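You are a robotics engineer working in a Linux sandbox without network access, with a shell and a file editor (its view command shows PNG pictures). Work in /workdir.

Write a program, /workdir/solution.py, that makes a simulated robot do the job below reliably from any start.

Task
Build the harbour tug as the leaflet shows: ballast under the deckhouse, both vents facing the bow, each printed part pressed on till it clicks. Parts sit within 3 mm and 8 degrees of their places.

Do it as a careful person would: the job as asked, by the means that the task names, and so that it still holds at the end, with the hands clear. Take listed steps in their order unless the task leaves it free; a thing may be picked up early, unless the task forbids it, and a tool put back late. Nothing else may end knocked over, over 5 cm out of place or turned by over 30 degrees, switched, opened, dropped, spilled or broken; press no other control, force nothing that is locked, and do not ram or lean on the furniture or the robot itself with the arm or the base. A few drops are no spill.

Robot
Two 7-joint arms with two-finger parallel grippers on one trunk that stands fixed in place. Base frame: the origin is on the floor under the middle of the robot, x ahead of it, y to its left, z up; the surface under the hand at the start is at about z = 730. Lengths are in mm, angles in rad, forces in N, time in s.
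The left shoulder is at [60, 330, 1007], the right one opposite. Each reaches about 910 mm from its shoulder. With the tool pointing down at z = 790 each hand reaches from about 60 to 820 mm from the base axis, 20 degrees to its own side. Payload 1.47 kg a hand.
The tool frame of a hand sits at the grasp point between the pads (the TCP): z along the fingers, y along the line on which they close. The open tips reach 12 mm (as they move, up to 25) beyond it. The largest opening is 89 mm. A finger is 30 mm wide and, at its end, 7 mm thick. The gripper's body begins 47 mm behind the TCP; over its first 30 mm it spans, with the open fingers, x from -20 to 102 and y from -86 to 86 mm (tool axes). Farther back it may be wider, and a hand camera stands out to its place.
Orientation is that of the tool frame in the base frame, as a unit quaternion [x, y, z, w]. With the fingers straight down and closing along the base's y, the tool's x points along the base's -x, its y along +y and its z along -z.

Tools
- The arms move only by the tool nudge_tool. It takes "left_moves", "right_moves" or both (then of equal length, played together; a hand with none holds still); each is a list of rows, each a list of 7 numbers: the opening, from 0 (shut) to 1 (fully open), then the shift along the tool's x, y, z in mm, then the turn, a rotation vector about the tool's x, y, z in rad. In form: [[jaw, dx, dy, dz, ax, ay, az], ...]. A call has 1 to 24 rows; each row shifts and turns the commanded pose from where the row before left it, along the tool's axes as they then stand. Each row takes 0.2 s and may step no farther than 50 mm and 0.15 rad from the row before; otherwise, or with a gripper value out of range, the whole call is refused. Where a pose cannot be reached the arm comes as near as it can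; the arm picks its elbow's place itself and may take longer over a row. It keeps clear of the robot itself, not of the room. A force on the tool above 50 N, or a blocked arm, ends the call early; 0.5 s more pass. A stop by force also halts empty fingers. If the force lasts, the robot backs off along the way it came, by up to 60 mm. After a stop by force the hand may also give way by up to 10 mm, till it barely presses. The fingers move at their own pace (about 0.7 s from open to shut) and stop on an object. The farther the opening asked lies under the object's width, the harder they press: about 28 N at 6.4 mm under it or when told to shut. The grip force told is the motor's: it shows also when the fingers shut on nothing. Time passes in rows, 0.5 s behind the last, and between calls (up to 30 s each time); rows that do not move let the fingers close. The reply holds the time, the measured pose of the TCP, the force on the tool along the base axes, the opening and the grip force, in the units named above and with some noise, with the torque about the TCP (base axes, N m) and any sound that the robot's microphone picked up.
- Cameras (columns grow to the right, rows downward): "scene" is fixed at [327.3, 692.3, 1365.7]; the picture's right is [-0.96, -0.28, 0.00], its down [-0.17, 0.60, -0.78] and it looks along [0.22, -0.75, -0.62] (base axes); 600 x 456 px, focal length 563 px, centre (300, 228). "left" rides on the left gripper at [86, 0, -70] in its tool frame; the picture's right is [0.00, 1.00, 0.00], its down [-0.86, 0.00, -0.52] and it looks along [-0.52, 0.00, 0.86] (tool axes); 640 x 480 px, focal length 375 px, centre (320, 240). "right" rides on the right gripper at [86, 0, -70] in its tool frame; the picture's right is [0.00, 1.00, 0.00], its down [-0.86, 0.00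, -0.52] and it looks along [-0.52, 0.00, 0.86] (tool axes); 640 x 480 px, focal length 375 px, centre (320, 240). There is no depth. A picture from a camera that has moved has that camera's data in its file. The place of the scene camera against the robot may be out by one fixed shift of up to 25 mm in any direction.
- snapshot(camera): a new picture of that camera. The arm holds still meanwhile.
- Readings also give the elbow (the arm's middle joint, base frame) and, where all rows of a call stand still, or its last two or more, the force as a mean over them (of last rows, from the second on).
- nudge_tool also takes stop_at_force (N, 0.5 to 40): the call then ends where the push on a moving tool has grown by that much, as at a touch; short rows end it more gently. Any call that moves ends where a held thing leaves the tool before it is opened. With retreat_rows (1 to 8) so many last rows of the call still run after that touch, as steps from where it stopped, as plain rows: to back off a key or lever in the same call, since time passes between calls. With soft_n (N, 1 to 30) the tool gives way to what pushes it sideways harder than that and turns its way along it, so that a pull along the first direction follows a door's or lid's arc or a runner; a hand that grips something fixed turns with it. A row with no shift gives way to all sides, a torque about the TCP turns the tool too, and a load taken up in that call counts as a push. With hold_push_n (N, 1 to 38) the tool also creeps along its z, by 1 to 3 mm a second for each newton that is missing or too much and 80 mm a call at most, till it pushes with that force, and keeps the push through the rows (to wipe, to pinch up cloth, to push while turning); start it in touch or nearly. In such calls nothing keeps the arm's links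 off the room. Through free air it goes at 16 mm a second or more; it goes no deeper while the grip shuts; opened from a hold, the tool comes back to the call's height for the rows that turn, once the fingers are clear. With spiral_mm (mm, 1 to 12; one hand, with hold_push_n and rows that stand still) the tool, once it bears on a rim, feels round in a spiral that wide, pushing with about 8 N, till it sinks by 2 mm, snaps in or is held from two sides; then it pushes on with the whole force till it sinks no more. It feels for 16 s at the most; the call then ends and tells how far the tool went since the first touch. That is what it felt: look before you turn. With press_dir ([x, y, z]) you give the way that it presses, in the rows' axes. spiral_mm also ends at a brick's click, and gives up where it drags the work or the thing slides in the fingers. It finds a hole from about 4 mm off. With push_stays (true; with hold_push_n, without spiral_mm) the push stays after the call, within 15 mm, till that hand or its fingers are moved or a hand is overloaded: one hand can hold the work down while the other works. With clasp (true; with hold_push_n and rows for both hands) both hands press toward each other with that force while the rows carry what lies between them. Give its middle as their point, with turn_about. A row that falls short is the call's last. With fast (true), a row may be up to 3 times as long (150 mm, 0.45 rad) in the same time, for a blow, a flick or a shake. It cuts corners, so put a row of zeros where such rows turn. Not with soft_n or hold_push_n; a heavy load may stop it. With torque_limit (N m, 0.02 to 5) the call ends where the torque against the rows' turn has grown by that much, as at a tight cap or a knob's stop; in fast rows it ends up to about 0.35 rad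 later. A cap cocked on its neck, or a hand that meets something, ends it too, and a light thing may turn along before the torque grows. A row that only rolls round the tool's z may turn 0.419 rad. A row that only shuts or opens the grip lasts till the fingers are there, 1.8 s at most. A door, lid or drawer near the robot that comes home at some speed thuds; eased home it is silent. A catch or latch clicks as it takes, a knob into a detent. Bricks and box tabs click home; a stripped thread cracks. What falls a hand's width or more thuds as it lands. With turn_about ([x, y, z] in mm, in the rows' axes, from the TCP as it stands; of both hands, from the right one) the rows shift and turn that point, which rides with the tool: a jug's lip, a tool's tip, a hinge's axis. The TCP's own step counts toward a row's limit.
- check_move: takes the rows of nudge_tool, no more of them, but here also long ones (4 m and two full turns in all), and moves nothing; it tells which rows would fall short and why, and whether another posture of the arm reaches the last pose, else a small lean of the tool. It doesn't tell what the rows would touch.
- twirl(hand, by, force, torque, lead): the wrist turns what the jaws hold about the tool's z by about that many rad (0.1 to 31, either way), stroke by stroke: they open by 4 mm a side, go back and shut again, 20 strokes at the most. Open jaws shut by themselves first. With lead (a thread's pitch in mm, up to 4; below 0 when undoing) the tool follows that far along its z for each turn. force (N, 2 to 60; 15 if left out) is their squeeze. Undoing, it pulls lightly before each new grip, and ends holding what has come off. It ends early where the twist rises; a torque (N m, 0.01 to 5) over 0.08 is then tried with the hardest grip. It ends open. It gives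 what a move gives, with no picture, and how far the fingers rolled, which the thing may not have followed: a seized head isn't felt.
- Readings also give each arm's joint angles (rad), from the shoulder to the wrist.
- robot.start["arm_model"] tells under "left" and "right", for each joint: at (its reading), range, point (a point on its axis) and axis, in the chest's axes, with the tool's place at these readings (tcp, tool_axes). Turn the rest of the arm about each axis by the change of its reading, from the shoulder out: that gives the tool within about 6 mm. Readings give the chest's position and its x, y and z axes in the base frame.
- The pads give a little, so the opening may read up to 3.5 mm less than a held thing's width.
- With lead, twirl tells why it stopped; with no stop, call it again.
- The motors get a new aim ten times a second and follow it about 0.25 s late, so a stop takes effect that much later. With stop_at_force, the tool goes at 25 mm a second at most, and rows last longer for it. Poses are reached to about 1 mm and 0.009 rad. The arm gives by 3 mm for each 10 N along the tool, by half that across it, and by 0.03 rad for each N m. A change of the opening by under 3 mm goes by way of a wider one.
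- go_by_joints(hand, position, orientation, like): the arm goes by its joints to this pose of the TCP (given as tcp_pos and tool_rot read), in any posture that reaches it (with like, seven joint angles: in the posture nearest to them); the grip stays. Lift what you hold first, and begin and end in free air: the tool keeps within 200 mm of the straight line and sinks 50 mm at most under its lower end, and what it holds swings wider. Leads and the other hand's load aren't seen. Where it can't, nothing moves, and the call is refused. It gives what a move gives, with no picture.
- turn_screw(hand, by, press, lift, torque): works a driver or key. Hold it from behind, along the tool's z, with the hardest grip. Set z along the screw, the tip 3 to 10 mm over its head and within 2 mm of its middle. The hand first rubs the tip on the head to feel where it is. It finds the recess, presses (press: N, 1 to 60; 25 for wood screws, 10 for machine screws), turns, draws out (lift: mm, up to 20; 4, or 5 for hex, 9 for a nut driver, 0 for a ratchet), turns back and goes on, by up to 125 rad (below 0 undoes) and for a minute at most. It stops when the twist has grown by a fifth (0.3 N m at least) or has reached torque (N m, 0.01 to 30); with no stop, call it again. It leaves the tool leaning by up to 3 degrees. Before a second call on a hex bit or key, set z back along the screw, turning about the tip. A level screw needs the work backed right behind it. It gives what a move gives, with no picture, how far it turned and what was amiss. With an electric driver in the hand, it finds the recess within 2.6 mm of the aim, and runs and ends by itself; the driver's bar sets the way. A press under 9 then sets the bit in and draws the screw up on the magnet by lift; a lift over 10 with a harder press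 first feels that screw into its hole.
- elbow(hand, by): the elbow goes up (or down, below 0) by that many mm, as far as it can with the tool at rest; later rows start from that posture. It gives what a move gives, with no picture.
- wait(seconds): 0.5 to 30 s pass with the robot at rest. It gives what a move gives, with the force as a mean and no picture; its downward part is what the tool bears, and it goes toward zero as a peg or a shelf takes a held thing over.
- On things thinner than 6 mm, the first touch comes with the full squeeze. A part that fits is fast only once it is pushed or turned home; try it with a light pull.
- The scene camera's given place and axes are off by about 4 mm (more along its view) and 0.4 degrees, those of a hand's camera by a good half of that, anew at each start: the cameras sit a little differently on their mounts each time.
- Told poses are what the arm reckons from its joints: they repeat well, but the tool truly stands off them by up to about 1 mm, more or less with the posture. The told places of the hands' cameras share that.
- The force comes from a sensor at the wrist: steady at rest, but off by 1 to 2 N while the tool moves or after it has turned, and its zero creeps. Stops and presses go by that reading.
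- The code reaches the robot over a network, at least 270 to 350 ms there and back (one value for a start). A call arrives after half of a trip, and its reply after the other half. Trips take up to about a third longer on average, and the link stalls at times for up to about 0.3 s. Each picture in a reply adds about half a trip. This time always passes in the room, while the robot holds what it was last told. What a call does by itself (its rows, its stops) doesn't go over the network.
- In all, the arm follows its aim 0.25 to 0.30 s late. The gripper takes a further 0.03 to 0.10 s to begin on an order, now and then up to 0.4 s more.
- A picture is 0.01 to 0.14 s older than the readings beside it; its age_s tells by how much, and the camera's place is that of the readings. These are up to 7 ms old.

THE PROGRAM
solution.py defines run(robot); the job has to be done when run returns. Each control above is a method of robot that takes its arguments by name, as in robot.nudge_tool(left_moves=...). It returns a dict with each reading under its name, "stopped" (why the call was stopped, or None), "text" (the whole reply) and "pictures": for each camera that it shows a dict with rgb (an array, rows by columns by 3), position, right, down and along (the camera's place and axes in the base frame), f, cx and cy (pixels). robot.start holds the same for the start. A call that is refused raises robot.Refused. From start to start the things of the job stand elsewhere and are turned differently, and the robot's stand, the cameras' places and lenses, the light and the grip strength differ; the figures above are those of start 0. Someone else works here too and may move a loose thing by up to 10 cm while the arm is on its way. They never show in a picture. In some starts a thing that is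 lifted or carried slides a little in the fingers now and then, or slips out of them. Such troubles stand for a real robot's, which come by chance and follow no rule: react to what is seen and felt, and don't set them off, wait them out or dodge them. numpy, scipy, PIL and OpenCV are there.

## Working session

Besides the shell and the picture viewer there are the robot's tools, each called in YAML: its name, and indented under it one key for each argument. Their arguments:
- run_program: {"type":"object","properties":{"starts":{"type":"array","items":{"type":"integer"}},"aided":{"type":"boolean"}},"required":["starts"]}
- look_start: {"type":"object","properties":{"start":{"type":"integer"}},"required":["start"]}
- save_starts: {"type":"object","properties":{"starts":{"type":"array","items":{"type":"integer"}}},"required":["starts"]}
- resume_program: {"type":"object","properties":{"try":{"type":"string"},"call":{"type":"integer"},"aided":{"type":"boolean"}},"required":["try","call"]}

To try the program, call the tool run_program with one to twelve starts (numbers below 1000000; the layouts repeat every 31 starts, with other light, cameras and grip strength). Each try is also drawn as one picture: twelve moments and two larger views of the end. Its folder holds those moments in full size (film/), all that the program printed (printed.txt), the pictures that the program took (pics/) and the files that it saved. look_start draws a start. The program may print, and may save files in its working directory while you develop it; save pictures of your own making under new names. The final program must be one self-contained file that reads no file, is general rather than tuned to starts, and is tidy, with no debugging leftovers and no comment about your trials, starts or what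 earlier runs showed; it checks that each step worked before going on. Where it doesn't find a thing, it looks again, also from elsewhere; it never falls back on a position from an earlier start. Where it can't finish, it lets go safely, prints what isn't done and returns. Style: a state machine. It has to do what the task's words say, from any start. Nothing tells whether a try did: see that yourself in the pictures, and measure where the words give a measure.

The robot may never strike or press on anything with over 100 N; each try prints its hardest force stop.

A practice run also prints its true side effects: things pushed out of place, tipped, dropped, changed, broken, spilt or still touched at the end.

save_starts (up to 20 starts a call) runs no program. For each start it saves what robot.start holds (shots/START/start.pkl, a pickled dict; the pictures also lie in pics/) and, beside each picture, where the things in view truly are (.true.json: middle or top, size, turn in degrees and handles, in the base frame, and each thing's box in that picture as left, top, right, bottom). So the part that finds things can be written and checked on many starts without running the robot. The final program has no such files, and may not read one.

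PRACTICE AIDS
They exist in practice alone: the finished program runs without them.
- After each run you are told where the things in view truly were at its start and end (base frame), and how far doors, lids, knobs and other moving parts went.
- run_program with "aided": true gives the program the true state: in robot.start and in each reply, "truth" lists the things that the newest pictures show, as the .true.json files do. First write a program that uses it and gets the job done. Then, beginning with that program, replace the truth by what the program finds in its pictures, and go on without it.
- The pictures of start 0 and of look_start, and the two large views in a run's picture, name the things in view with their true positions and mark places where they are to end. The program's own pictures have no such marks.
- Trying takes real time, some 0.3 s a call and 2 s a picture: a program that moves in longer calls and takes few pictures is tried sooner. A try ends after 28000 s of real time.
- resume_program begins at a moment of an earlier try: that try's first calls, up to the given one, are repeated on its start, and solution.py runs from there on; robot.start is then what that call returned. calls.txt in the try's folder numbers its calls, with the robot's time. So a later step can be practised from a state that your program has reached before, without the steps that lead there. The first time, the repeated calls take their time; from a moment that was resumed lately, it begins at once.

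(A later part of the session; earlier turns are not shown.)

```bash
cd /workdir; cat src/c_edges.py src/d_fit.py
```

```text
# ----------------------------------------------------------------------------
# Pictures, and fitting a shape's outline to the edges in them
# ----------------------------------------------------------------------------

PAINT_RGB = np.array(list(PAINTS.values()))
PAINT_LIGHT = PAINT_RGB.mean(1)
PAINT_TINT = PAINT_RGB - PAINT_LIGHT[:, None]


def likeness(colours, paint):
    """How much the colours look like the paint (an index, or one for each), from 0 to 1."""
    light = colours.mean(-1) + 0.01
    tint = (colours - light[..., None] + 0.01) / light[..., None]
    wanted = (PAINT_TINT / PAINT_LIGHT[:, None]).astype(np.float32)[paint]
    strength = np.linalg.norm(wanted, axis=-1) + 1e-6
    share = np.clip(np.sum(tint * wanted, -1) / strength ** 2, 0.7, 1.15)
    miss = np.linalg.norm(tint - share[..., None] * wanted, axis=-1) / (0.03 + 0.13 * strength + 0.006 / light)
    return np.exp(-0.5 * miss ** 2 - 0.5 * (np.log(light / PAINT_LIGHT[paint]) / 0.8) ** 4)


def colour_cast(images):
    """The camera's tint, taken from the near-grey pixels that fill most of its pictures."""
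    pixels = np.vstack([rgb[2::4, 2::4].reshape(-1, 3) for rgb in images]).astype(float)
    light = pixels.mean(1)
    usable = (light > 60) & (pixels.max(1) < 245)
    tints = pixels[usable] / light[usable, None]
    cast = np.ones(3)
    for width in (0.25, 0.12, 0.06, 0.04):
        cast = np.median(tints[np.linalg.norm(tints - cast, axis=1) < width], axis=0)
    return cast


class Picture:
    """A white-balanced picture with its camera's pose (x right, y down, z along the view)."""

    def __init__(self, shot, cast, mount_error=np.eye(4)):
        axes = np.array([shot["right"], shot["down"], shot["along"]], float).T
        self.told = pose(shot["position"], Rotation.from_matrix(axes).as_matrix())
        self.camera = self.told @ mount_error
        self.focal = shot["f"]
        self.centre = np.array([shot["cx"], shot["cy"]]) - 0.5
        image = shot["rgb"].astype(np.float32) / np.float32(cast)
        self.image = cv2.GaussianBlur(image / np.percentile(image.mean(2), 90), (0, 0), 0.6).astype(np.float32)
        self.hand = []          # the (shape, pose) of the fingers and of what they hold

    @property
    def eye(self):
        return self.camera[:3, 3]

    def project(self, points):
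        local = (points - self.eye) @ self.camera[:3, :3]
        return self.centre + self.focal * local[..., :2] / np.maximum(local[..., 2:], 1.0)

    def rays(self, pixels):
        flat = (pixels - self.centre) / self.focal
        return unit(np.concatenate([flat, np.ones_like(flat[..., :1])], -1)) @ self.camera[:3, :3].T

    def inside(self, pixels, margin=2):
        size = np.array(self.image.shape[1::-1])
        return np.all((pixels > margin) & (pixels < size - 1 - margin), axis=-1)

    def sample(self, pixels):
        return cv2.remap(self.image, pixels.astype(np.float32), None, cv2.INTER_LINEAR,
                         borderMode=cv2.BORDER_REPLICATE)

    def cast(self, things, pixels):
        """Range, paint and index of the (shape, pose) that each pixel should show."""
        rays = self.rays(pixels)
        reach = np.full(len(rays), np.inf)
        paint, owner = np.full(len(rays), -1), np.full(len(rays), -1)
        for index, (shape, T) in enumerate(things):
            its_reach, its_paint = shape.cast(apply(inverse(T), self.eye), rays @ T[:3, :3])
            nearer = its_reach < reach
            reach[nearer], paint[nearer], owner[nearer] = its_reach[nearer], its_paint[nearer], index
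        return reach, paint, owner


class Trace:
    """Visible points on a shape's outline in one picture, with the contrast expected at each."""

    def __init__(self, picture, shape, T, others=()):
        self.picture = picture
        eye = apply(inverse(T), picture.eye)
        self.scale = np.linalg.norm(eye - shape.middle) / picture.focal
        edges, along = shape.outline(eye, max(3 * self.scale, shape.radius / 60))
        start, end = shape.corners[edges[:, 0]], shape.corners[edges[:, 1]]
        points, tangents = start + (end - start) * along[:, None], unit(end - start)
        pixels, across = self.locate(apply(T, points), tangents @ T[:3, :3].T)
        keep = picture.inside(pixels, 4)
        things = [(shape, T), *others]
        far = np.linalg.norm(points - eye, axis=1)
        keep[keep] = picture.cast(things, pixels[keep])[0] > far[keep] - 0.3
        pixels, across, far = pixels[keep], across[keep], far[keep]
        sides = [picture.cast(things, pixels + side * across)[1] for side in (-0.9, 0.9)]
        clear = np.ones(len(far), bool)
        for side in (-3, 3):
            clear &= picture.cast(others, pixels + side * across)[0] > far - 1.5
        keep[keep] = clear
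        self.edges, self.along = edges[keep], along[keep]
        self.points, self.tangents, self.across = points[keep], tangents[keep], across[clear]
        self.expect(sides[0][clear], sides[1][clear])

    def expect(self, before, after):
        """Look for a change of tint where there is one, since shadows have none; else of lightness."""
        tint = PAINT_TINT[after] - PAINT_TINT[before]
        ratio = np.log(PAINT_LIGHT[after] / PAINT_LIGHT[before])
        tinted = np.linalg.norm(tint, axis=1) > 0.11
        stark = np.abs(ratio) > 0.45
        grey = np.where(ratio < 0, -0.3, 0.3) * (stark | ~tinted)
        self.contrast = unit(tint) * tinted[:, None] + grey[:, None]
        self.signed = tinted | stark
        self.trust = np.where(self.signed, 1.0, np.where(before == after, 0.15, 0.4))

    def locate(self, points, tangents):
        pixels = self.picture.project(points)
        along = unit(self.picture.project(points + 0.1 * tangents) - pixels)
        return pixels, along[:, ::-1] * (1, -1)

    def support(self, poses, slack):
        """For many nearby poses, the summed evidence for the outline within slack mm (trust.sum() at best)."""
        if not len(self.points):
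            return np.zeros(len(poses))
        stride = 1 + len(self.points) // 150
        points, across, contrast, signed, trust = (
            a[::stride] for a in (self.points, self.across, self.contrast, self.signed, self.trust))
        pixels = self.picture.project(points @ poses[:, :3, :3].transpose(0, 2, 1) + poses[:, None, :3, 3])
        aside = across * max(1.3, slack / self.scale)
        step = self.picture.sample(pixels + aside) - self.picture.sample(pixels - aside)
        slope = np.einsum("knc,nc->kn", step, contrast)
        slope = np.where(signed, slope, np.abs(slope))
        return (slope / (np.abs(slope) + 0.04)) @ trust * stride

    def measure(self, T, search):
        """Per point: its place, pixels per mm of its motion, its miss in pixels, and a weight."""
        picture = self.picture
        points = apply(T, self.points)
        if not len(points):
            return points, points, np.zeros(0), np.zeros(0)
        pixels, across = self.locate(points, self.tangents @ T[:3, :3].T)
        steps = np.arange(-search - 1.5, search + 1.6, 0.5)
        strips = pixels[:, None] + steps[None, :, None] * across[:, None]
        beside = across[:, None, ::-1] * (1, -1)
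        colours = sum(picture.sample(strips + k * beside) for k in (-1, 0, 1)) / 3
        profile = np.einsum("nsc,nc->ns", colours, self.contrast)
        slope = profile[:, 2:] - profile[:, :-2]
        slope = np.where(self.signed[:, None], slope, np.abs(slope))
        left, mid, right, steps = slope[:, :-2], slope[:, 1:-1], slope[:, 2:], steps[2:-2]
        peaks = np.where((mid >= left) & (mid > right) & (mid > 0), mid, 0)
        best = np.argmax(np.sqrt(peaks) * np.exp(-(steps / search) ** 2), axis=1)
        left, mid, right, strength = (a[np.arange(len(best)), best] for a in (left, mid, right, peaks))
        miss = steps[best] + 0.25 * (left - right) / np.minimum(left - 2 * mid + right, -1e-6) * (strength > 0)
        weight = self.trust * strength ** 2 / (strength ** 2 + 0.015 ** 2)
        local = (points - picture.eye) @ picture.camera[:3, :3]
        gain = np.c_[across, -np.sum(across * local[:, :2], 1) / local[:, 2]] * picture.focal / local[:, 2:]
        return points, gain @ picture.camera[:3, :3].T, miss, weight


@dataclass
class Fit:
    pose: np.ndarray
    score: float        # the share of the visible outline that lies on edges
    seen: float         # how much outline there was to go by


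def fit(shape, T, pictures, spread, axes=np.eye(3), others=(), expected=None, searches=(4, 3, 2, 1.5, 1.5)):
    """Move the shape from T till its outline lies on the pictures' edges.

    spread tells how far it may shift and turn (about its middle) from the expected pose, along the given axes."""
    expected = T if expected is None else expected
    both = np.kron(np.eye(2), axes)
    stiffness = both @ np.diag(1 / np.square(spread)) @ both.T
    for count, search in enumerate(searches):
        if count % 2 == 0:
            traces = [Trace(p, shape, T, [*p.hand, *others]) for p in pictures]
        middle = apply(T, shape.middle)
        H = stiffness.copy()
        b = -stiffness @ np.r_[middle - apply(expected, shape.middle), turn_of(T[:3, :3] @ expected[:3, :3].T)]
        found = 0.0
        for trace in traces:
            points, gain, miss, weight = trace.measure(T, search)
            found += np.sum(weight / (1 + (miss / 0.8) ** 4))
            weight = weight / (1 + (miss / (0.3 * search)) ** 2) ** 2 / 0.7 ** 2
            J = np.c_[gain, np.cross(points - middle, gain)]
            H += J.T @ (J * weight[:, None])
            b += J.T @ (weight * miss)
        step = np.linalg.solve(H, b)
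        T = shifted(spun(T, middle, step[3:]), step[:3])
    seen = sum(trace.trust.sum() for trace in traces)
    return Fit(T, found / max(seen, 1.0), seen)


def search(shape, guesses, pictures, reach, step, axes=np.eye(3), others=()):
    """Try each guess on a grid of shifts and turns as far as reach. Gives each one's best pose, the best first."""
    counts = np.round(np.divide(reach, np.repeat([step, step / shape.radius], 3))).astype(int)
    grid = np.array(list(itertools.product(*[
        np.arange(-count, count + 1) * far / max(count, 1) for far, count in zip(reach, counts)])))
    turns = Rotation.from_rotvec(grid[:, 3:] @ axes.T).as_matrix()
    results = []
    for T in guesses:
        middle = apply(T, shape.middle)
        poses = np.tile(T, (len(grid), 1, 1))
        poses[:, :3, :3] = turns @ T[:3, :3]
        poses[:, :3, 3] = middle + grid[:, :3] @ axes.T + turns @ (T[:3, 3] - middle)
        traces = [Trace(p, shape, T, [*p.hand, *others]) for p in pictures]
        evidence = sum(t.support(poses, 0.6 * step) for t in traces) / (10 + sum(t.trust.sum() for t in traces))
        results.append((evidence.max(), poses[evidence.argmax()]))
    return [T for _, T in sorted(results, key=lambda result: -result[0])]


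def colour_match(shape, T, picture, others):
    """How well the picture shows the shape's paints where they should be."""
    corners = picture.project(apply(T, shape.corners)).clip(0, picture.image.shape[1::-1])
    pixels = np.stack(np.meshgrid(*np.linspace(corners.min(0), corners.max(0), 30).T), -1).reshape(-1, 2)
    _, paint, owner = picture.cast([(shape, T), *picture.hand, *others], pixels)
    own = (owner == 0) & picture.inside(pixels)
    if not own.any():
        return 0.0
    match = likeness(picture.sample(pixels[None, own])[0], paint[own])
    return float(np.average(match, weights=np.bincount(paint[own])[paint[own]] ** -0.5))


def judge(shape, T, pictures, others):
    """A pose's score by edges and colours, with some slack for each picture's own errors."""
    score = seen = 0.0
    for picture in pictures:
        slack = distance(picture.camera, T) / 100
        near = search(shape, [T], [picture], (slack, slack, 0, 0, 0, 0), slack / 3, others=others)[0]
        own = fit(shape, near, [picture], (slack, slack, slack, 0.005, 0.005, 0.01), others=others, searches=(3, 1.5))
        score += own.seen * own.score * colour_match(shape, own.pose, picture, others)
        seen += own.seen
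    return Fit(T, score / (seen + 5), seen)


def settle(shape, guesses, pictures, reach, spread, axes=np.eye(3), others=(), keep=3):
    """The best pose near any of the guesses: searched coarsely, searched finely, fitted and judged."""
    coarse, fine = max(shape.radius / 12, 1.5), max(shape.radius / 50, 0.8)
    within = np.minimum(reach, np.repeat([coarse, coarse / shape.radius], 3))
    poses = search(shape, guesses, pictures, reach, coarse, axes, others)[:2 * keep]
    poses = search(shape, poses, pictures, np.minimum(reach, 3 * within), coarse, axes, others)
    poses = search(shape, poses, pictures, within, fine, axes, others)[:keep]
    poses = [fit(shape, T, pictures, spread, axes, others).pose for T in poses]
    return max((judge(shape, T, pictures, others) for T in poses), key=lambda f: f.score)


def mount_error(pictures, gap):
    """How the hand camera truly sits, against its told place, from the outline of the fingers."""
    fingers = Shape(finger_solids(gap))
    for picture in pictures:
        picture.camera, picture.hand = np.eye(4), []
    told = inverse(CAMERA_MOUNT)
    T = search(fingers, [told], pictures, (4.5, 4.5, 8, 0, 0, 0), 0.7)[0]
    T = fit(fingers, T, pictures, (2, 2, 4, 0.004, 0.004, 0.004), expected=told).pose
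    return told @ inverse(T)


# ----------------------------------------------------------------------------
# Finding things on the bench
# ----------------------------------------------------------------------------

CORNER, CELL = np.array([100.0, -750.0]), 2.0
CELLS = CORNER + CELL * np.indices((500, 750)).transpose(1, 2, 0)       # the bench in plan
STANDING = (3, 3, 0.7, 0.003, 0.003, 0.15)      # spreads of a fit
LYING = (3, 3, 3, 0.15, 0.15, 0.15)
SURE, LIKELY = 0.4, 0.22                        # scores of a fit


def plan_view(picture, values, height):
    """A map over the picture, laid onto the level plane at that height; and where the picture covers it."""
    pixels = picture.project(np.dstack([CELLS, np.full(CELLS.shape[:2], height)])).astype(np.float32)
    covered = picture.inside(pixels)
    return cv2.remap(values.astype(np.float32), pixels, None, cv2.INTER_LINEAR) * covered, covered


def foreign_ground(pictures):
    """The cells that are not of our bench: beyond its edges, on a neighbour's mat, or never seen."""
    plain = np.zeros(CELLS.shape[:2], bool)
    for picture in pictures:
        grey = likeness(cv2.GaussianBlur(picture.image, (0, 0), 1.5), PAINT_NAMES.index("ground"))
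        plain |= plan_view(picture, grey * (picture.image.mean(2) > 0.35), TABLE)[0] > 0.5
    regions = cv2.connectedComponents(cv2.erode(plain.astype(np.uint8), np.ones((3, 3))))[1]
    bench = regions == 1 + np.bincount(regions.ravel())[1:].argmax()
    return cv2.morphologyEx((~bench).astype(np.uint8), cv2.MORPH_OPEN, np.ones((75, 75))) > 0


def tell_tale(kind, picture, others):
    """How much each pixel looks like the kind's marks, unless a known thing explains that."""
    def marked(colours):
        return np.max([likeness(colours, PAINT_NAMES.index(mark)) for mark in kind.marks], axis=0)

    image = cv2.GaussianBlur(picture.image, (0, 0), 0.8)
    marks = np.maximum(marked(image) - likeness(image, PAINT_NAMES.index("ground")), 0)
    lit = 3 * np.argwhere(marks[::3, ::3] > 0.1)
    paint = picture.cast([*picture.hand, *others], lit[:, ::-1])[1]
    alike = (marked(PAINT_RGB) > 0.15) | np.isin(PAINT_NAMES, ("hand", "print"))
    explained = np.zeros(marks.shape, np.uint8)
    explained[tuple(lit[alike[paint] & (paint >= 0)].T)] = 1
    return marks * (cv2.dilate(explained, np.ones((11, 11))) == 0)


def sightings(kind, pictures, maps, height, foreign):
    """Places at that height where the kind's marks gather, the strongest first."""
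    views = [plan_view(p, m, height) for p, m in zip(pictures, maps)]
    glow = sum(v for v, _ in views) / np.maximum(sum(c for _, c in views), 1)
    glow = cv2.GaussianBlur(glow * ~foreign, (0, 0), 0.35 * kind.marked.radius / CELL)
    peaks = (glow == cv2.dilate(glow, np.ones((9, 9)))) & (glow > 0.01)
    return [np.r_[at, height] for at in CELLS[peaks][np.argsort(-glow[peaks])]]


def best_views(at, radius, pictures, others):
    """Up to three pictures that show most of the room round a place; by one camera, as they share its errors."""
    points = at + 0.7 * radius * np.array([(x, y, 0) for x in (-1, 0, 1) for y in (-1, 0, 1)])

    def share(picture):
        pixels = picture.project(points)
        hidden = picture.cast([*picture.hand, *others], pixels)[0] < np.linalg.norm(points - picture.eye, axis=1) - 20
        return np.mean(picture.inside(pixels) & ~hidden)

    shares = {p: share(p) for p in pictures}
    views = sorted((p for p in pictures if shares[p] > 0.3), key=shares.get, reverse=True)
    side = max(("left", "right"), key=lambda side: sum(shares[p] ** 2 for p in views if p.side == side))
    return [p for p in views if p.side == side][:3]


def attitudes(kind, ups):
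    """Distinct poses on the table at the origin, each with one of the part's directions ups pointing up."""
    poses = []
    for up, yaw in itertools.product(ups, np.arange(12) * np.pi / 6):
        T = pose(turn=UP * yaw) @ pose(turn=Rotation.align_vectors([UP], [up])[0].as_matrix())
        if all(angle(T @ S, other) > 0.3 for other in poses for S in kind.turns):
            poses.append(shifted(T, UP * (TABLE - apply(T, kind.shape.corners)[:, 2].min())))
    return poses


def detect(kind, pictures, others, foreign, ups=(UP,), lift=0.0, tries=5):
    """The best fit for the kind where its marks are seen, on the table or lift above it."""
    poses = [shifted(T, UP * lift) for T in attitudes(kind, ups)]
    middles = [apply(T, kind.marked.middle) for T in poses]
    maps = [tell_tale(kind, p, others) for p in pictures]
    standing = len(ups) == 1 and not lift
    far = 0.3 * kind.marked.radius + 6
    reach = (far, far, 0 if standing else 3, 0, 0, 0.26)
    best = Fit(None, 0.0, 0.0)
    for at in sightings(kind, pictures, maps, np.mean(middles, 0)[2], foreign)[:tries]:
        views = best_views(at, kind.marked.radius, pictures, others)
        if views:
            guesses = [shifted(T, (at - middle) * (1, 1, 0)) for T, middle in zip(poses, middles)]
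            found = settle(kind.shape, guesses, views, reach, STANDING if standing else LYING, others=others)
            LOG.append(found)
            best = max(best, found, key=lambda f: f.score)
        if best.score > SURE:
            break
    return best
```

```bash
cd /workdir; cat src/e_kinematics.py src/f_arm.py; cat dev/lib.py; cat dev/mk.sh; cat dev/x5.py
```

```text
# ----------------------------------------------------------------------------
# Arm kinematics
# ----------------------------------------------------------------------------

class Kinematics:
    """Forward and inverse kinematics of one arm, for many poses at once."""

    EASE = np.array([1.0, 1.0, 0.1, 1.0, 0.7, 1.0, 1.0])     # keeps the elbow up
    LIMITS = np.array([(-2.6, 2.6), (-1.5, 1.8), (-1.5, 1.5), (0.6, 2.85), (-2.2, 2.2), (-1.3, 2.6), (-2.85, 2.85)])

    def __init__(self, start, side):
        model = start["arm_model"][side]
        chest = pose(start["chest position"], np.array(start["chest axes"]).T)
        self.rest = np.array(model["at"])
        self.points = apply(chest, model["point"])
        self.axes = unit(np.array(model["axis"]) @ chest[:3, :3].T)
        self.tool = chest @ pose(model["tcp"], np.array(model["tool_axes"]).T)
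        self.shoulder = self.points[0]

    def forward(self, joints):
        """Tool poses, and the joints' points and axes."""
        count = len(joints)
        R, t = np.tile(np.eye(3), (count, 1, 1)), np.zeros((count, 3))
        points, axes = [], []
        for point, axis, turn in zip(self.points, self.axes, (joints - self.rest).T):
            points.append(R @ point + t)
            axes.append(R @ axis)
            R = R @ Rotation.from_rotvec(turn[:, None] * axis).as_matrix()
            t = points[-1] - R @ point
        T = np.tile(np.eye(4), (count, 1, 1))
        T[:, :3, :3], T[:, :3, 3] = R, t
        return T @ self.tool, np.stack(points, 1), np.stack(axes, 1)

    def solve(self, goals, guess=None):
        """Joint angles for the tool poses, and whether each is reached well inside the limits."""
        goals = np.asarray(goals)
        if guess is None:
            joints = np.tile([0.0, 0.4, 0.0, 1.7, 0.0, 1.1, 0.0], (len(goals), 1))
            away = goals[:, :3, 3] - self.shoulder
            joints[:, 0] = np.arctan2(away[:, 1], away[:, 0]) * self.axes[0, 2]
            T, _, axes = self.forward(joints)
            have, want = T[:, :3, 1], goals[:, :3, 1]
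            joints[:, 6] = np.arctan2(np.sum(np.cross(have, want) * axes[:, 6], 1), np.sum(have * want, 1))
        else:
            joints = np.array(np.broadcast_to(guess, (len(goals), 7)))
        for _ in range(25):
            T, points, axes = self.forward(joints)
            turn = Rotation.from_matrix(goals[:, :3, :3] @ T[:, :3, :3].transpose(0, 2, 1)).as_rotvec()
            miss = np.c_[(goals[:, :3, 3] - T[:, :3, 3]) / 300, turn]
            if np.abs(miss).max() < 1e-3:
                break
            J = np.concatenate([np.cross(axes, T[:, None, :3, 3] - points) / 300, axes], 2)
            eased = J * self.EASE[:, None]
            step = (eased @ np.linalg.solve(J.transpose(0, 2, 1) @ eased + 3e-4 * np.eye(6), miss[..., None]))[..., 0]
            joints += step * np.minimum(1, 0.4 / (np.abs(step).max(1, keepdims=True) + 1e-9))
            joints[:, :6] = np.clip(joints[:, :6], *self.LIMITS[:6].T)
        if guess is None:
            joints[:, 6] = (joints[:, 6] + np.pi) % (2 * np.pi) - np.pi
        return joints, (np.abs(miss).max(1) < 3e-3) & (np.abs(joints[:, 6]) < self.LIMITS[6, 1])


# ----------------------------------------------------------------------------
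# One arm with its gripper and camera
# ----------------------------------------------------------------------------

def down(yaw, at, pitch=0.0):
    """A tool pose with the fingers down; at yaw 0 the camera is on the robot's side."""
    return pose(at, (0, 0, yaw)) @ np.diag([-1.0, 1, -1, 1]) @ pose(turn=(0, pitch, 0))


def between(A, B, share):
    turn = pose(turn=share * turn_of(A[:3, :3].T @ B[:3, :3]))
    return shifted(A @ turn, share * (B[:3, 3] - A[:3, 3]))


class Arm:
    def __init__(self, robot, side):
        self.robot, self.side = robot, side
        self.kinematics = Kinematics(robot.start, side)
        self.opening = FULL_GAP
        self.cast = np.ones(3)
        self.mount_error = np.eye(4)
        self.read(robot.start)

    def read(self, reply):
        def own(name):
            return np.array(reply[f"{self.side}_{name}"], float)
        self.tool = pose(own("tcp_pos"), Rotation.from_quat(own("tool_rot")).as_matrix())
        self.joints, self.force, self.gap = own("joint angles"), own("wrist_force"), float(own("finger_gap"))
        self.reply = reply

    def nudge(self, rows, **options):
        """Play the rows; False if they were stopped."""
        for first in range(0, len(rows), 24):
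            moves = [[self.opening / FULL_GAP, *map(float, row)] for row in rows[first:first + 24]]
            self.read(self.robot.nudge_tool(**{f"{self.side}_moves": moves}, **options))
            if self.reply["stopped"]:
                return False
        return True

    def follow(self, path, step=40.0, **options):
        """Go in straight lines through the poses; False if stopped on the way."""
        rows, here = [], self.tool
        for goal in path:
            count = max(1, int(np.ceil(max(distance(here, goal) / step, angle(here, goal) / 0.14))))
            stops = [between(here, goal, k / count) for k in range(count + 1)]
            moves = [inverse(A) @ B for A, B in zip(stops, stops[1:])]
            rows += [np.r_[M[:3, 3], turn_of(M)] for M in moves]
            here = goal
        return self.nudge(rows, **options)

    def set_gap(self, gap):
        self.opening = float(np.clip(gap, 0, FULL_GAP))
        self.nudge([np.zeros(6)] * 2)

    def swing(self, goal, joints):
        """Go by the joints into the given posture; False if the robot finds no way."""
        try:
            self.read(self.robot.go_by_joints(hand=self.side, position=goal[:3, 3].tolist(), like=joints.tolist(),
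                                              orientation=Rotation.from_matrix(goal[:3, :3]).as_quat().tolist()))
        except self.robot.Refused:
            return False
        return not self.reply["stopped"]

    def shoot(self):
        return self.robot.snapshot(camera=self.side)["pictures"][self.side]

    def develop(self, shot):
        picture = Picture(shot, self.cast, self.mount_error)
        picture.tool = picture.told @ inverse(CAMERA_MOUNT)
        picture.hand = [(Shape(finger_solids(self.gap)), picture.tool)]
        return picture

    def look(self):
        return self.develop(self.shoot())


import glob,pickle,sys,time
for f in sorted(glob.glob('/workdir/src/[a-h]_*.py')): exec(compile(open(f).read(),f,'exec'))
def overlay(p,shape,T,others=(),half=None,size=420):
    tr=Trace(p,shape,T,[*p.hand,*others])
    pts=apply(T,tr.points); px,ac=tr.locate(pts,tr.tangents@T[:3,:3].T)
    allp=p.project(apply(T,shape.corners)).clip(0,640)
    lo,hi=allp.min(0),allp.max(0); c=(lo+hi)/2; half=half or max(hi-lo)/2+8; s=size/2/half
    M=np.array([[s,0,size/2-s*c[0]],[0,s,size/2-s*c[1]]])
    im=cv2.warpAffine(np.clip(p.image,0,1.1)**.7*235,M,(size,size),flags=cv2.INTER_CUBIC).clip(0,255).astype(np.uint8)[:,:,::-1].copy()
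    _,_,miss,w=tr.measure(T,2)
    for q,m,ww in zip(px@M[:,:2].T+M[:,2],miss,w):
        cv2.circle(im,tuple((q*8).astype(int)),8,(0,255,0) if abs(m)<.6 and ww>.08 else ((0,0,255) if ww>.08 else (255,255,0)),-1,cv2.LINE_AA,3)
    return im
def sheet(ims,cols,path='/workdir/dev/m.png'):
    ims=list(ims); ims+=[np.zeros_like(ims[0])]*(-len(ims)%cols)
    cv2.imwrite(path,np.vstack([np.hstack(ims[i:i+cols]) for i in range(0,len(ims),cols)]))
def loadx(f):
    d=pickle.load(open(f,'rb')); p=Picture(d['pic'],d['cast'],d['E']); p.tool=p.told@inverse(CAMERA_MOUNT); p.hand=[(Shape(finger_solids(d['gap'])),p.tool)]; p.d=d; return p
import json,os
from PIL import Image
def shot_of(f):
    d=json.load(open(f[:-4]+'.json')); d['rgb']=np.array(Image.open(f).convert('RGB')); return d
def survey_of(run,n=8,cache={}):
    fs=[f for f in sorted(glob.glob(f'/workdir/runs/{run}/pics/*.png')) if not os.path.basename(f).startswith('000')][:n]; out=[]
    for h in('right','left'):
        shots=[shot_of(f) for f in fs if h in os.path.basename(f)]
        cast=colour_cast([s['rgb'] for s in shots]); E=mount_error([Picture(s,cast) for s in shots[:3]],88.8)
        for s in shots:
            p=Picture(s,cast,E); p.tool=p.told@inverse(CAMERA_MOUNT); p.hand=[(Shape(finger_solids(88.8)),p.tool)]; p.side=h; out.append(p)
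    return out
def show(p): return (np.clip(p.image,0,1.1)**.8*230).clip(0,255).astype(np.uint8)[:,:,::-1].copy()
ALLT=pickle.load(open('/workdir/dev/allt.pkl','rb'))
SURVEYS=['018_start%d'%s for s in (100,103,105,109,111,113,121,123,126)]
KIND={'hull':HULL,'block':BALLAST,'deckhouse':DECKHOUSE,'winch':WINCH,'bollard':BOLLARD,'raft':RAFT,'windlass':WINDLASS,'funnel':FUNNEL,'vent':VENT,'wheelhouse':WHEELHOUSE,'roof':ROOF,'mast':MAST}
def truth_of(L): return [(KIND[t['name'].split()[-1]],pose((*t['centre'][:2],730),(0,0,np.radians(t['yaw'])))) for t in ALLT[L%31] if t['name'].split()[-1] in KIND]
np.set_printoptions(suppress=True,linewidth=200,precision=2)
def draw(p,things,im=None):
    im=show(p) if im is None else im
    for sh,T in things:
        tr=Trace(p,sh,T,p.hand)
        for q in p.project(apply(T,tr.points)): cv2.circle(im,tuple((q*8).astype(int)),4,(0,255,0),-1,cv2.LINE_AA,3)
    return im
#!/bin/bash
# mk.sh parts... > solution.py
cd /workdir; cat "$@" > solution.py
def run(robot):
    arms={h:Arm(robot,h) for h in('left','right')}
    def go(a,G):
        q,ok=a.kinematics.solve([G])
        if not(ok[0] and a.swing(G,q[0])): print('swing failed',ok,G[:3,3]); a.follow([G])
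    def park(a):
        m=1 if a.side=='left' else -1
        go(a,down(np.pi+m,(230,600*m,1020)))
    park(arms['left'])
    for h,ys in(('right',(-90,-340)),('left',(430,170))):
        a=arms[h]
        for x,y in((420,ys[0]),(690,ys[0]),(690,ys[1]),(420,ys[1])):
            go(a,down(np.pi,(x,y,1027),.5)); a.shoot()
        if h=='right': park(a)
```

```bash
cd /workdir; cat dev/x3.py; cat dev/t8.py; cat dev/t10.py; grep -n -A12 "^PALM" src_old/*.py; ls runs; cat runs/018_start100/calls.txt | cut -c1-200
```

```text
import pickle
STEPS=[('block',BALLAST,(20,0,DECK),90,24,8.5,0),('deckhouse',DECKHOUSE,(20,0,DECK),90,52,7,0),('winch',WINCH,(-61.7,0,DECK),90,30,11,0),
 ('raft',RAFT,(-126.5,0,DECK),0,16,8,0),('bollard',BOLLARD,(-95.6,0,DECK),90,34,1.5,0),('windlass',WINDLASS,(101.7,0,DECK),90,20,11,-4),
 ('funnel',FUNNEL,(-21,14,DECK+26),0,17,14,0),('funnel',FUNNEL,(-21,-14,DECK+26),0,17,14,0),('vent',VENT,(11,16,DECK+26),90,13,3,0),('vent',VENT,(11,-16,DECK+26),90,13,3,0),
 ('wheelhouse',WHEELHOUSE,(52,0,DECK+26),90,40,6,0),('roof',ROOF,(52,0,DECK+50),90,46,1.5,0),('mast',MAST,(52,0,DECK+59),90,15,2.5,0)]
def v6(T): return np.r_[T[:3,3],turn_of(T)*100].round(2)
_read=Arm.read
CALL=[0]
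def _r(self,reply):
    _read(self,reply); self.heard=[l[7:] for l in reply['text'].split('\n') if l.startswith('heard')]
    if self.heard: print('    HEARD',self.heard,reply['time'],self.force,reply[self.side+'_wrist_torque'])
Arm.read=_r
def run(robot):
    np.set_printoptions(suppress=True,linewidth=200)
    arms={h:Arm(robot,h) for h in('left','right')}
    n=[0]
    def look(a,name,**kw):
        s=a.shoot(); n[0]+=1
        pickle.dump(dict(pic=s,cast=a.cast,E=a.mount_error,gap=a.gap,**kw),open(f'{n[0]:03d}_{name}.pkl','wb')); return a.develop(s)
    def go(a,G):
        q,ok=a.kinematics.solve([G])
        if not(ok[0] and a.swing(G,q[0])): print('swing failed',ok); a.follow([G])
    park=lambda a:go(a,down(np.pi+(1 if a.side=='left' else -1),(230,600*(1 if a.side=='left' else -1),1020)))
    truth={}
    def note(ts):
        for t in ts or []: truth[t['name'],tuple(t['centre'])]=t
    note(robot.start['truth'])
    for h in('right','left'):
        a=arms[h]; m=1 if h=='left' else -1
        if h=='right': park(arms['left'])
        shots=[]
        for x,y in((480,m*330),(600,m*100)):
            go(a,down(np.pi,(x,y,1027),.5)); r=robot.snapshot(camera=h); shots.append(r['pictures'][h]); note(r['truth'])
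        a.cast=colour_cast([s['rgb'] for s in shots]); a.mount_error=mount_error([a.develop(s) for s in shots],a.gap); park(a)
    things=[(t['name'].split()[-1],pose((*t['centre'][:2],730),(0,0,np.radians(t['yaw'])))) for t in truth.values()]
    H=[T for k,T in things if k=='hull'][0]; built=hull_solids(False); last=None
    for name,solids,at,axis,width,tipz,du in STEPS:
        shape=Shape(solids); best=None
        for i,(k,T) in enumerate(things):
            if k!=name: continue
            for a in arms.values():
              for flip in(0,np.pi):
                g=down(np.radians(axis-90)+flip,(du,0,tipz+fingertip(width)))
                for s1 in (np.arange(8)*np.pi/4 if name in('funnel','mast') else [0]):
                  for s2 in ([0] if name in('vent','deckhouse','windlass') else [0,np.pi]):
                    P=T@pose(turn=(0,0,s1)); G=pose(at,(0,0,s2))
                    q,ok=a.kinematics.solve([P@g,shifted(P@g,UP*70),H@G@g,shifted(H@G@g,UP*60)])
                    c=np.abs(q[:,6]).max()+5*((P@g@[100,0,0,1])[0]>800)
                    if ok.all() and (best is None or c<best[0]): best=c,i,a,g,P,G
        if best is None:
            print('SKIP',name)
            if name in('deckhouse','wheelhouse'): break
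            continue
        _,i,a,g,P,G=best; things.pop(i)
        if last not in(None,a): park(last)
        last=a; print('=====',name,a.side)
        hov=shifted(P@g,UP*70); go(a,shifted(hov,UP*(930-hov[2,3]))); a.follow([hov])
        p1=look(a,name+'_hover',T=P); f=fit(shape,P,[p1],(3,3,.7,.002,.002,.1),searches=(8,6,4,3,2,1.5)); print('hover',v6(inverse(P)@f.pose),round(f.score,2)); P=f.pose
        a.opening=width+12; a.follow([shifted(P@g,UP*(shape.high[2]-tipz+6))])
        p1=look(a,name+'_near',T=P); T=search(shape,[P],grid((30,1),(30,1),(0,1)),[p1])[0][1]; f=fit(shape,T,[p1],(3,3,.7,.002,.002,.1),searches=(8,6,4,3,2,1.5)); print('near',v6(inverse(P)@f.pose),round(f.score,2)); P=f.pose
        a.follow([shifted(P@g,UP*(shape.high[2]-tipz+6))]); a.follow([P@g],step=8,stop_at_force=6)
        p2=look(a,name+'_open',T=P); f=fit(shape,P,[p1,p2],(3,3,.7,.002,.002,.1)); print('open',v6(inverse(P)@f.pose),round(f.score,2),a.reply['stopped']); P=f.pose
        a.set_gap(0); print('gap',a.gap,a.reply[a.side+'_finger_force'])
        hold=inverse(a.tool)@P; print('hold-plan',v6(g@hold)); hold[1,3]-=(hold@[*shape.middle,1])[1]
        top=max(shape.high[2],at[2]+45)+730+25; z=top+g[2,3]
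        over=H@G@g; A=shifted(a.tool,UP*(z-a.tool[2,3])); B=shifted(over,UP*(z-over[2,3]))
        q,ok=a.kinematics.solve([B]); qs=np.linspace(a.joints,q[0],12); mid=a.kinematics.forward(qs)[0]; mid[:,:3,3]=np.linspace(A[:3,3],B[:3,3],12)
        if not a.follow([A,*mid[1:-1],B,shifted(over,UP*22)]): print('carry stopped',a.reply['stopped'],a.gap); return
        p3=look(a,name+'_over',hold=hold,H=H,G=G); asm=Shape(built)
        f=fit(shape,p3.tool@hold,[p3],(1,.3,.3,.01,.03,.01),p3.tool[:3,:3]); new=inverse(p3.tool)@f.pose; print('inhand',v6(inverse(hold)@new),round(f.score,2),a.gap); hold=new
        f=fit(asm,H,[p3],(3,3,1.5,.004,.004,.03),others=[(shape,f.pose)],searches=(6,5,4,3,2,1.5,1.5)); print('hull',v6(inverse(H)@f.pose),round(f.score,2),f.seen.round(),f.pose[2,3].round(1)); H=f.pose
        goal=H@G@inverse(hold); err=lambda:v6(inverse(H@G)@a.tool@hold)
        for k in range(1):
            a.follow([shifted(goal,UP*11)]); e=err(); print(' align',e)
            if np.hypot(*e[:2])<.35: break
        f0=a.force.copy()
        a.follow([shifted(goal,UP*3)],step=1.5,stop_at_force=3); print(' touch',err(),(a.force-f0).round(1),a.reply['stopped'] and 'STOP',a.gap)
        for k in range(14):
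            a.nudge([np.r_[0,0,0.8,0,0,0]]); print(' press',err()[:3],(a.force-f0).round(1),a.reply[a.side+'_wrist_torque'])
            if (a.force-f0)[2]>(4 if name=='block' else 12) or 'snap' in str(a.heard): break
        p4=look(a,name+'_in',hold=hold,H=H,G=G)
        a.set_gap(width+7); a.follow([shifted(a.tool,UP*70)])
        p5=look(a,name+'_done',H=H,G=G)
        fh=fit(asm,H,[p5],(3,3,1.5,.004,.004,.03),others=[(shape,H@G)]); f=fit(shape,fh.pose@G,[p5],(2,2,2,.03,.03,.1),others=[(asm,fh.pose)])
        print('hull moved',v6(inverse(H)@fh.pose),'seated',v6(inverse(fh.pose@G)@f.pose),round(f.score,2)); H=fh.pose
        built=built+[s.moved(G) for s in solids]
        a.opening=FULL_GAP; a.follow([shifted(a.tool,UP*(950-a.tool[2,3]))])
from lib import *
import lib
lib.LOG=LOG=[]
ORDER=[HULL,LEAFLET,DECKHOUSE,BALLAST,ROOF,RAFT,WHEELHOUSE,WINCH,WINDLASS,BOLLARD,FUNNEL,FUNNEL,VENT,VENT,MAST]
for run in [SURVEYS[int(a)] for a in sys.argv[1:]]:
    ps=survey_of(run); th=truth_of(int(run[9:])); known=[]; F=foreign_ground(ps); t0=time.time(); out=[]
    for k in ORDER:
        LOG.clear(); t1=time.time(); f=detect(k,ps,known,F,tries=8)
        if f.pose is None: out.append(k.name+' NONE'); continue
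        known.append((k.shape,f.pose))
        err=lambda P:min([(np.linalg.norm(P[:2,3]-T[:2,3]),min(angle(P@S,T) for S in k.turns)) for a,T in th if a is k] or [(np.linalg.norm(P[:2,3]-f.pose[:2,3]),0)])
        e=err(f.pose); false=[g.score for g in LOG if err(g.pose)[0]>8]
        out.append(f"{k.name[:6]} {f.score:.2f}#{[g is f for g in LOG].index(True)}({max(false+[0]):.2f})"+(f' BAD{e[0]:.0f},{e[1]:.2f}' if e[0]>5 or e[1]>.21 else '')+(str(f.pose[:2,3].round()) if k is LEAFLET else ''))
    print(run[9:],round(time.time()-t0),' '.join(out),flush=True)
from lib import *
ims=[]
for run in SURVEYS[1:]:
    ps=survey_of(run); F=foreign_ground(ps)
    v=[plan_view(p,p.image[...,c],730) for p in ps for c in range(3)]
    im=np.dstack([np.max([v[3*i+c][0] for i in range(8)],0) for c in (2,1,0)]); im=(im.clip(0,1)*230).astype(np.uint8)
    im[F]=im[F]//2+np.array([0,0,100],np.uint8); ims.append(cv2.resize(im[::-1,::-1],None,fx=.8,fy=.8))
sheet(ims,3)
src_old/b_models.py:92:PALM = [block("hand", (70, 104), (-153, -47)), block("hand", (36, 40), (-100, -62), (90, 0)),
src_old/b_models.py-93-        block("hand", (70, 20), (-135, -85), (55, 0)), block("hand", (27, 38), (-122, -80), (-43, 0)),
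src_old/b_models.py-94-        turned("hand", [(-340, 60), (-153, 60)], sides=8)]
src_old/b_models.py-95-CAMERA_MOUNT = pose((85.7, 0, -70.5), Rotation.from_matrix(
src_old/b_models.py-96-    [[0, -0.8557, -0.5174], [1, 0, 0], [0, -0.5174, 0.8557]]).as_matrix())
src_old/b_models.py-97-
src_old/b_models.py-98-
002_start1
004_start0
005_start22
006_start0
007_start0
008_start11
008_start25
008_start6
009_start8
010_start8
011_start8
012_start8
013_start8
014_start8
015_start8
016_start8
017_start8
018_start100
018_start103
018_start105
018_start109
018_start111
018_start113
018_start121
018_start123
018_start126
1 3.9 s go_by_joints
2 9.0 s go_by_joints
3 9.4 s snapshot
4 11.6 s go_by_joints
5 11.9 s snapshot
6 13.9 s go_by_joints
7 14.3 s snapshot
8 16.6 s go_by_joints
9 17.0 s snapshot
10 19.3 s go_by_joints
11 21.2 s go_by_joints
12 21.5 s snapshot
13 23.8 s go_by_joints
14 24.2 s snapshot
15 26.2 s go_by_joints
16 26.6 s snapshot
17 28.7 s go_by_joints
18 29.1 s snapshot
```

View /workdir/start0/pics/000_scene.png

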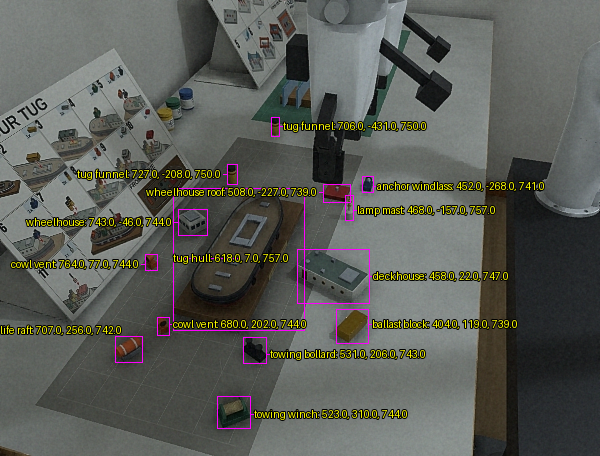

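```bash
cd /workdir/dev; export OMP_NUM_THREADS=1; python t10.py
```

```text
(no output)
```

View /workdir/dev/m.png

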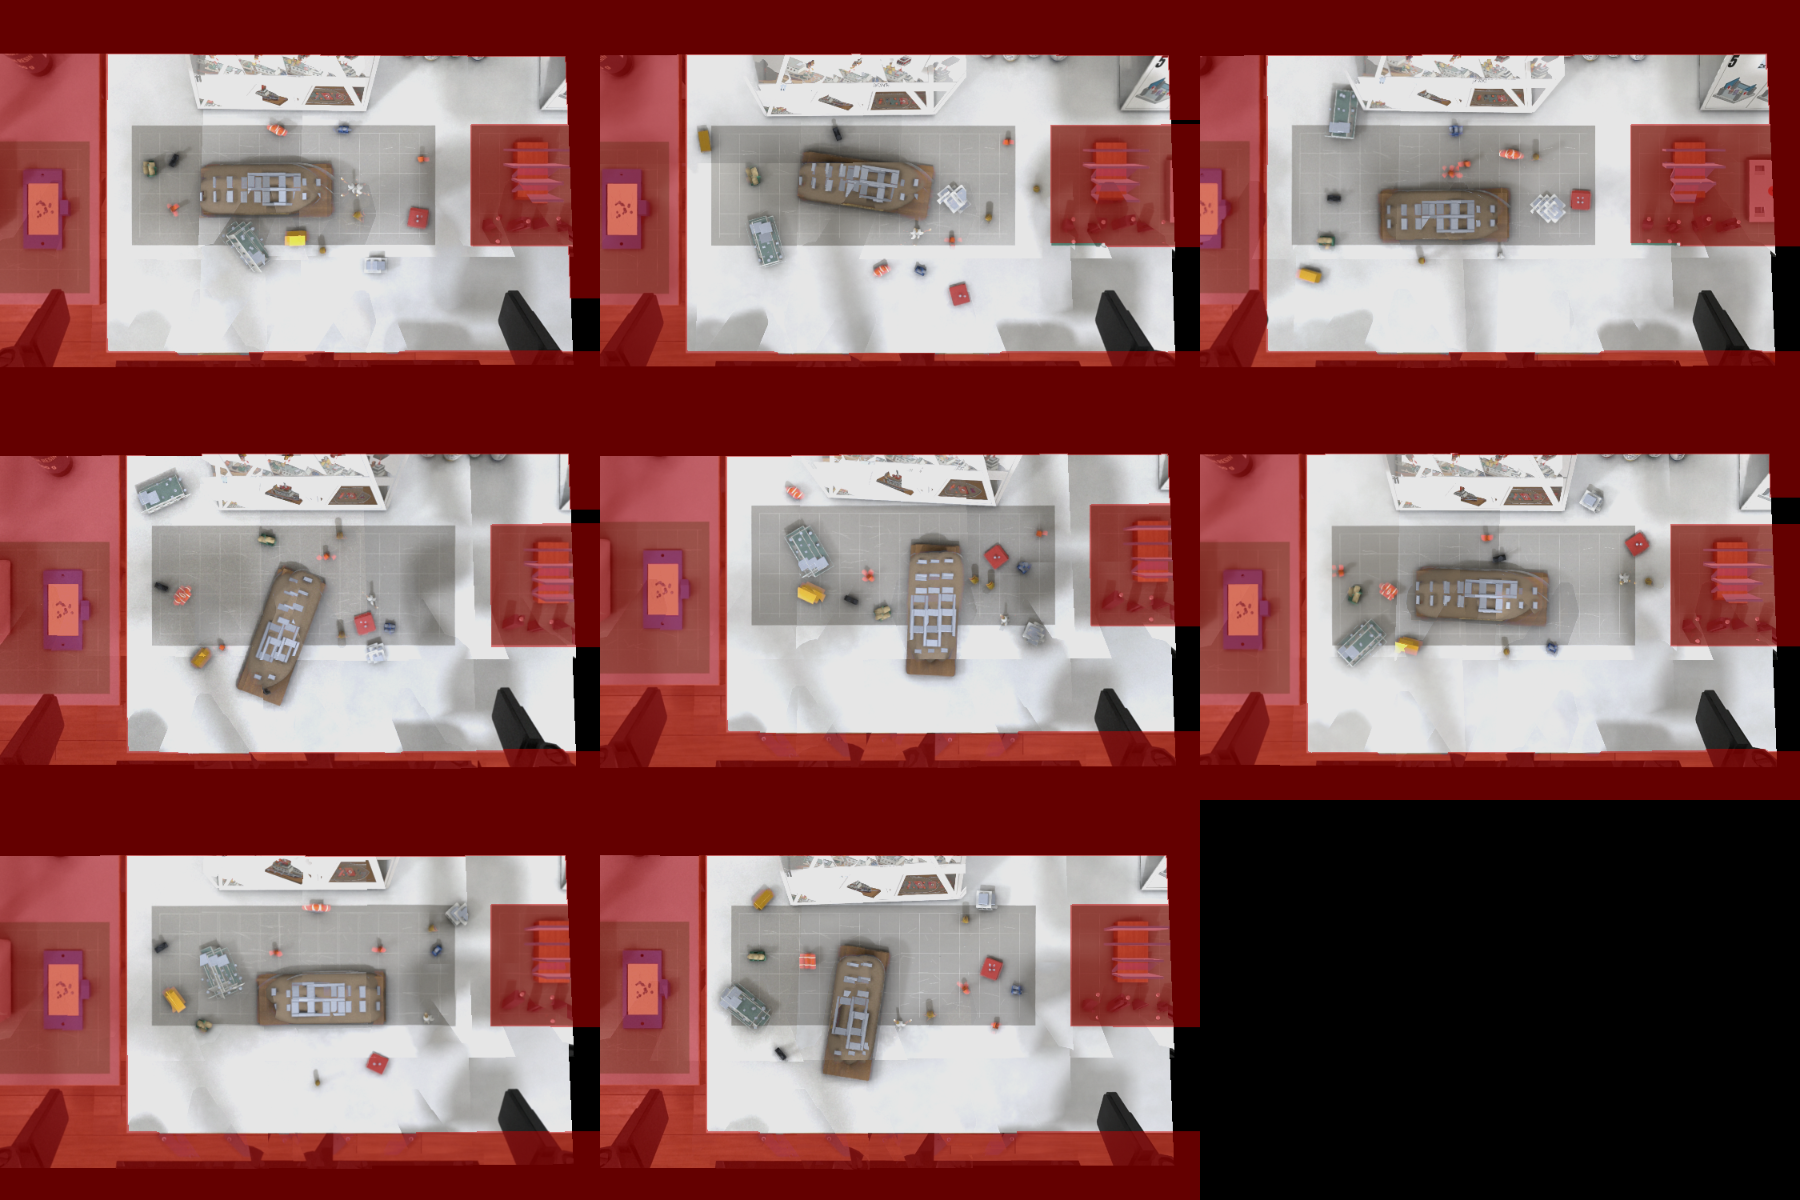

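```bash
cd /workdir; cat dev/x4.py; echo ------; cat dev/x4h.py | head -40; echo -----; tail -50 runs/017_start8/printed.txt | cut -c1-170; echo ----; tail -30 runs/016_start8/printed.txt | cut -c1-170
```

```text
def run(robot):
    x=X(robot); a=x.a; T0=a.tool.copy()
    x.gap(26); x.by((0,0,45)); x.gap(0)
    Z=np.radians(-4.5)+(0 if T0[0,0]<0 else np.pi)
    D=down(Z,(482,142,772+26+fingertip(0)))
    x.to(shifted(D,UP*60)); x.to(shifted(D,UP*10)); x.to(shifted(D,-UP*3),step=2,stop_at_force=2); x.step(1.2,10,15)
    x.by((0,0,20)); x.gap(66)
    D=down(Z,(476,142.5,772+8+fingertip(52)))
    x.to(shifted(D,UP*40)); x.to(D,step=5,stop_at_force=6); x.gap(0); x.step(-.7,8,5); x.step(1,16,15)
------
class X:
    def __init__(s,robot):
        np.set_printoptions(suppress=True,linewidth=200)
        s.arms=[Arm(robot,h) for h in('left','right')]
        s.a=min(s.arms,key=lambda a:a.tool[2,3]); s.a.opening=0; s.st('start')
    def st(s,tag):
        a=s.a; s.heard=[l[7:] for l in a.reply['text'].split('\n') if l.startswith('heard')]
        print(tag,a.tool[:3,3].round(1),a.force,a.gap,s.heard or '','STOP' if a.reply['stopped'] else '')
    def step(s,d,n,until=99):
        for k in range(n):
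            s.a.nudge([np.r_[0,0,d,0,0,0]]); s.st(f'{d}')
            if abs(s.a.force[2])>until: break
    def gap(s,g): s.a.set_gap(g); s.st('gap')
    def to(s,T,**k): s.a.follow([T],**k); s.st('to')
    def by(s,v,**k): s.to(shifted(s.a.tool,np.array(v,float)),**k)
-----
start [430.3 160.  836.7] [-0.3  0.1  2.5] 16.8 ['snap, pop'] 
gap [430.7 159.9 835.8] [-0.1  0.   0. ] 25.9  
to [430.5 159.5 880.7] [-0.3  0.2 -0.3] 25.9  
gap [430.5 159.6 880.7] [ 0.   0.  -0.2] 0.0  
to [481.7 142.7 882.8] [ 0.1 -0.3 -0.2] 0.0  
to [481.9 141.7 831.7] [ 0.1 -0.1  0. ] 0.0  
to [482.5 142.  828.7] [-0.2 -0.2  0.6] 0.0 ['snap'] STOP
1.2 [482.5 142.  828.7] [-0.4 -0.6  2.3] 0.0  
1.2 [482.5 142.  828.7] [-1.  -1.   4.3] 0.0  
1.2 [482.5 142.  828.7] [-2.4 -2.7  7.2] 0.0  
1.2 [482.5 142.  828.6] [-3.1 -3.4  8.9] 0.0  
1.2 [482.5 142.1 828.6] [-3.8 -4.1 10.3] 0.0  
1.2 [482.5 142.1 828.6] [-4.4 -5.  12. ] 0.0  
1.2 [482.5 142.1 828.6] [-5.1 -5.6 13.5] 0.0  
1.2 [482.5 142.1 828.6] [-5.8 -6.4 15. ] 0.0  
1.2 [482.5 142.1 828.6] [-7.1 -6.5 17.6] 0.0  
to [483.  141.7 838.2] [ 0.1  0.  -0.3] 0.0  
gap [482.3 141.3 838. ] [ 0.  -0.1  0. ] 66.0  
to [475.9 143.5 843. ] [-0.1  0.1  0. ] 66.0  
to [476.7 142.4 801.6] [-0.1  0.1  0. ] 65.5  
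gap [476.3 142.5 801.9] [0.1 0.2 0.1] 52.1  
-0.7 [476.3 142.5 801.9] [0.6 0.8 0.1] 52.1  
-0.7 [476.3 142.5 801.9] [ 0.2  0.4 -0.2] 52.1  
-0.7 [476.3 142.5 801.9] [ 0.7  1.  -2.6] 52.1  
-0.7 [476.3 142.5 801.9] [ 0.9  1.1 -5.2] 52.1  
1 [475.9 142.2 803.8] [ 0.   2.2 -1. ] 52.1 ['pop'] 
1 [476.2 142.1 803.3] [-0.5  2.7  0.1] 52.1  
1 [476.7 142.1 803.2] [-1.   2.5  1.4] 52.1  
1 [476.7 142.1 803. ] [0.2 3.1 2.3] 52.1  
1 [476.3 142.3 801.9] [-0.3  3.   2.8] 52.1 ['snap'] 
1 [476.3 142.3 801.9] [-2.3  1.   4.8] 52.1  
1 [476.3 142.3 801.9] [-2.9  0.3  6.4] 52.1  
1 [476.3 142.3 801.9] [-3.5 -0.6  7.9] 52.1  
1 [476.3 142.3 801.9] [-4.3 -1.4  9.6] 52.1  
1 [476.3 142.3 801.9] [-5.  -2.  11.2] 52.1  
1 [476.4 142.3 801.9] [-5.7 -2.9 12.7] 52.1  
1 [476.4 142.3 801.8] [-6.5 -3.8 14.3] 52.1  
1 [476.4 142.3 801.8] [-7.2 -4.6 15.9] 52.1  
----
start [430.2 160.3 838.4] [ 0.   0.1 -0.1] 16.8  
gap [430.2 160.3 838.5] [-0.1  0.1  0. ] 25.9  
to [430.6 159.8 872.9] [ 0.   0.  -0.3] 25.9  
gap [430.7 160.  873.8] [-0.1  0.   0.1] 0.0  
to [430.1 160.3 863.3] [-0.1  0.1  0. ] 0.0 ['snap'] STOP
0.8 [430.3 160.6 862.8] [0.  0.1 0.3] 0.0  
0.8 [430.3 160.6 862.8] [-0.3 -0.1  1.7] 0.0  
0.8 [430.3 160.6 862.8] [0.  0.  2.5] 0.0  
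0.8 [430.4 160.6 862.6] [-0.6 -1.   4. ] 0.0  
0.8 [430.4 160.6 862.6] [-1.3 -1.7  5.6] 0.0  
0.8 [430.5 161.1 862.5] [-1.3 -1.4  6.7] 0.0 ['pop'] 
0.8 [430.5 161.1 862.5] [-1.2 -1.3  6.6] 0.0  
0.8 [430.5 160.8 862.5] [-0.7 -1.1  8. ] 0.0  
0.8 [430.7 161.3 862.6] [-1.2 -1.9  9.5] 0.0  
0.8 [430.8 161.1 862.6] [-1.5 -1.8 10.8] 0.0  
to [430.4 159.8 874.6] [ 0.  -0.2 -0.7] 0.0  
gap [430.  160.3 875.6] [ 0.2 -0.1  0. ] 66.0  
to [476.3 142.7 862.7] [ 0.1 -0.1  0.1] 66.0  
to [476.3 142.7 801. ] [-0.1 -0.1  0.1] 65.5  
gap [476.2 142.6 801.5] [-0.1 -0.4  0.3] 52.1 ['snap'] 
-0.7 [476.2 142.6 801.5] [-0.2 -0.4  0.4] 52.1  
-0.7 [476.2 142.6 801.5] [ 0.7  0.9 -2.2] 52.1  
-0.7 [476.2 142.6 801.5] [ 1.2  1.3 -4.8] 52.1  
-0.7 [476.2 142.6 801.5] [ 0.3  0.5 -5.3] 52.1  
```

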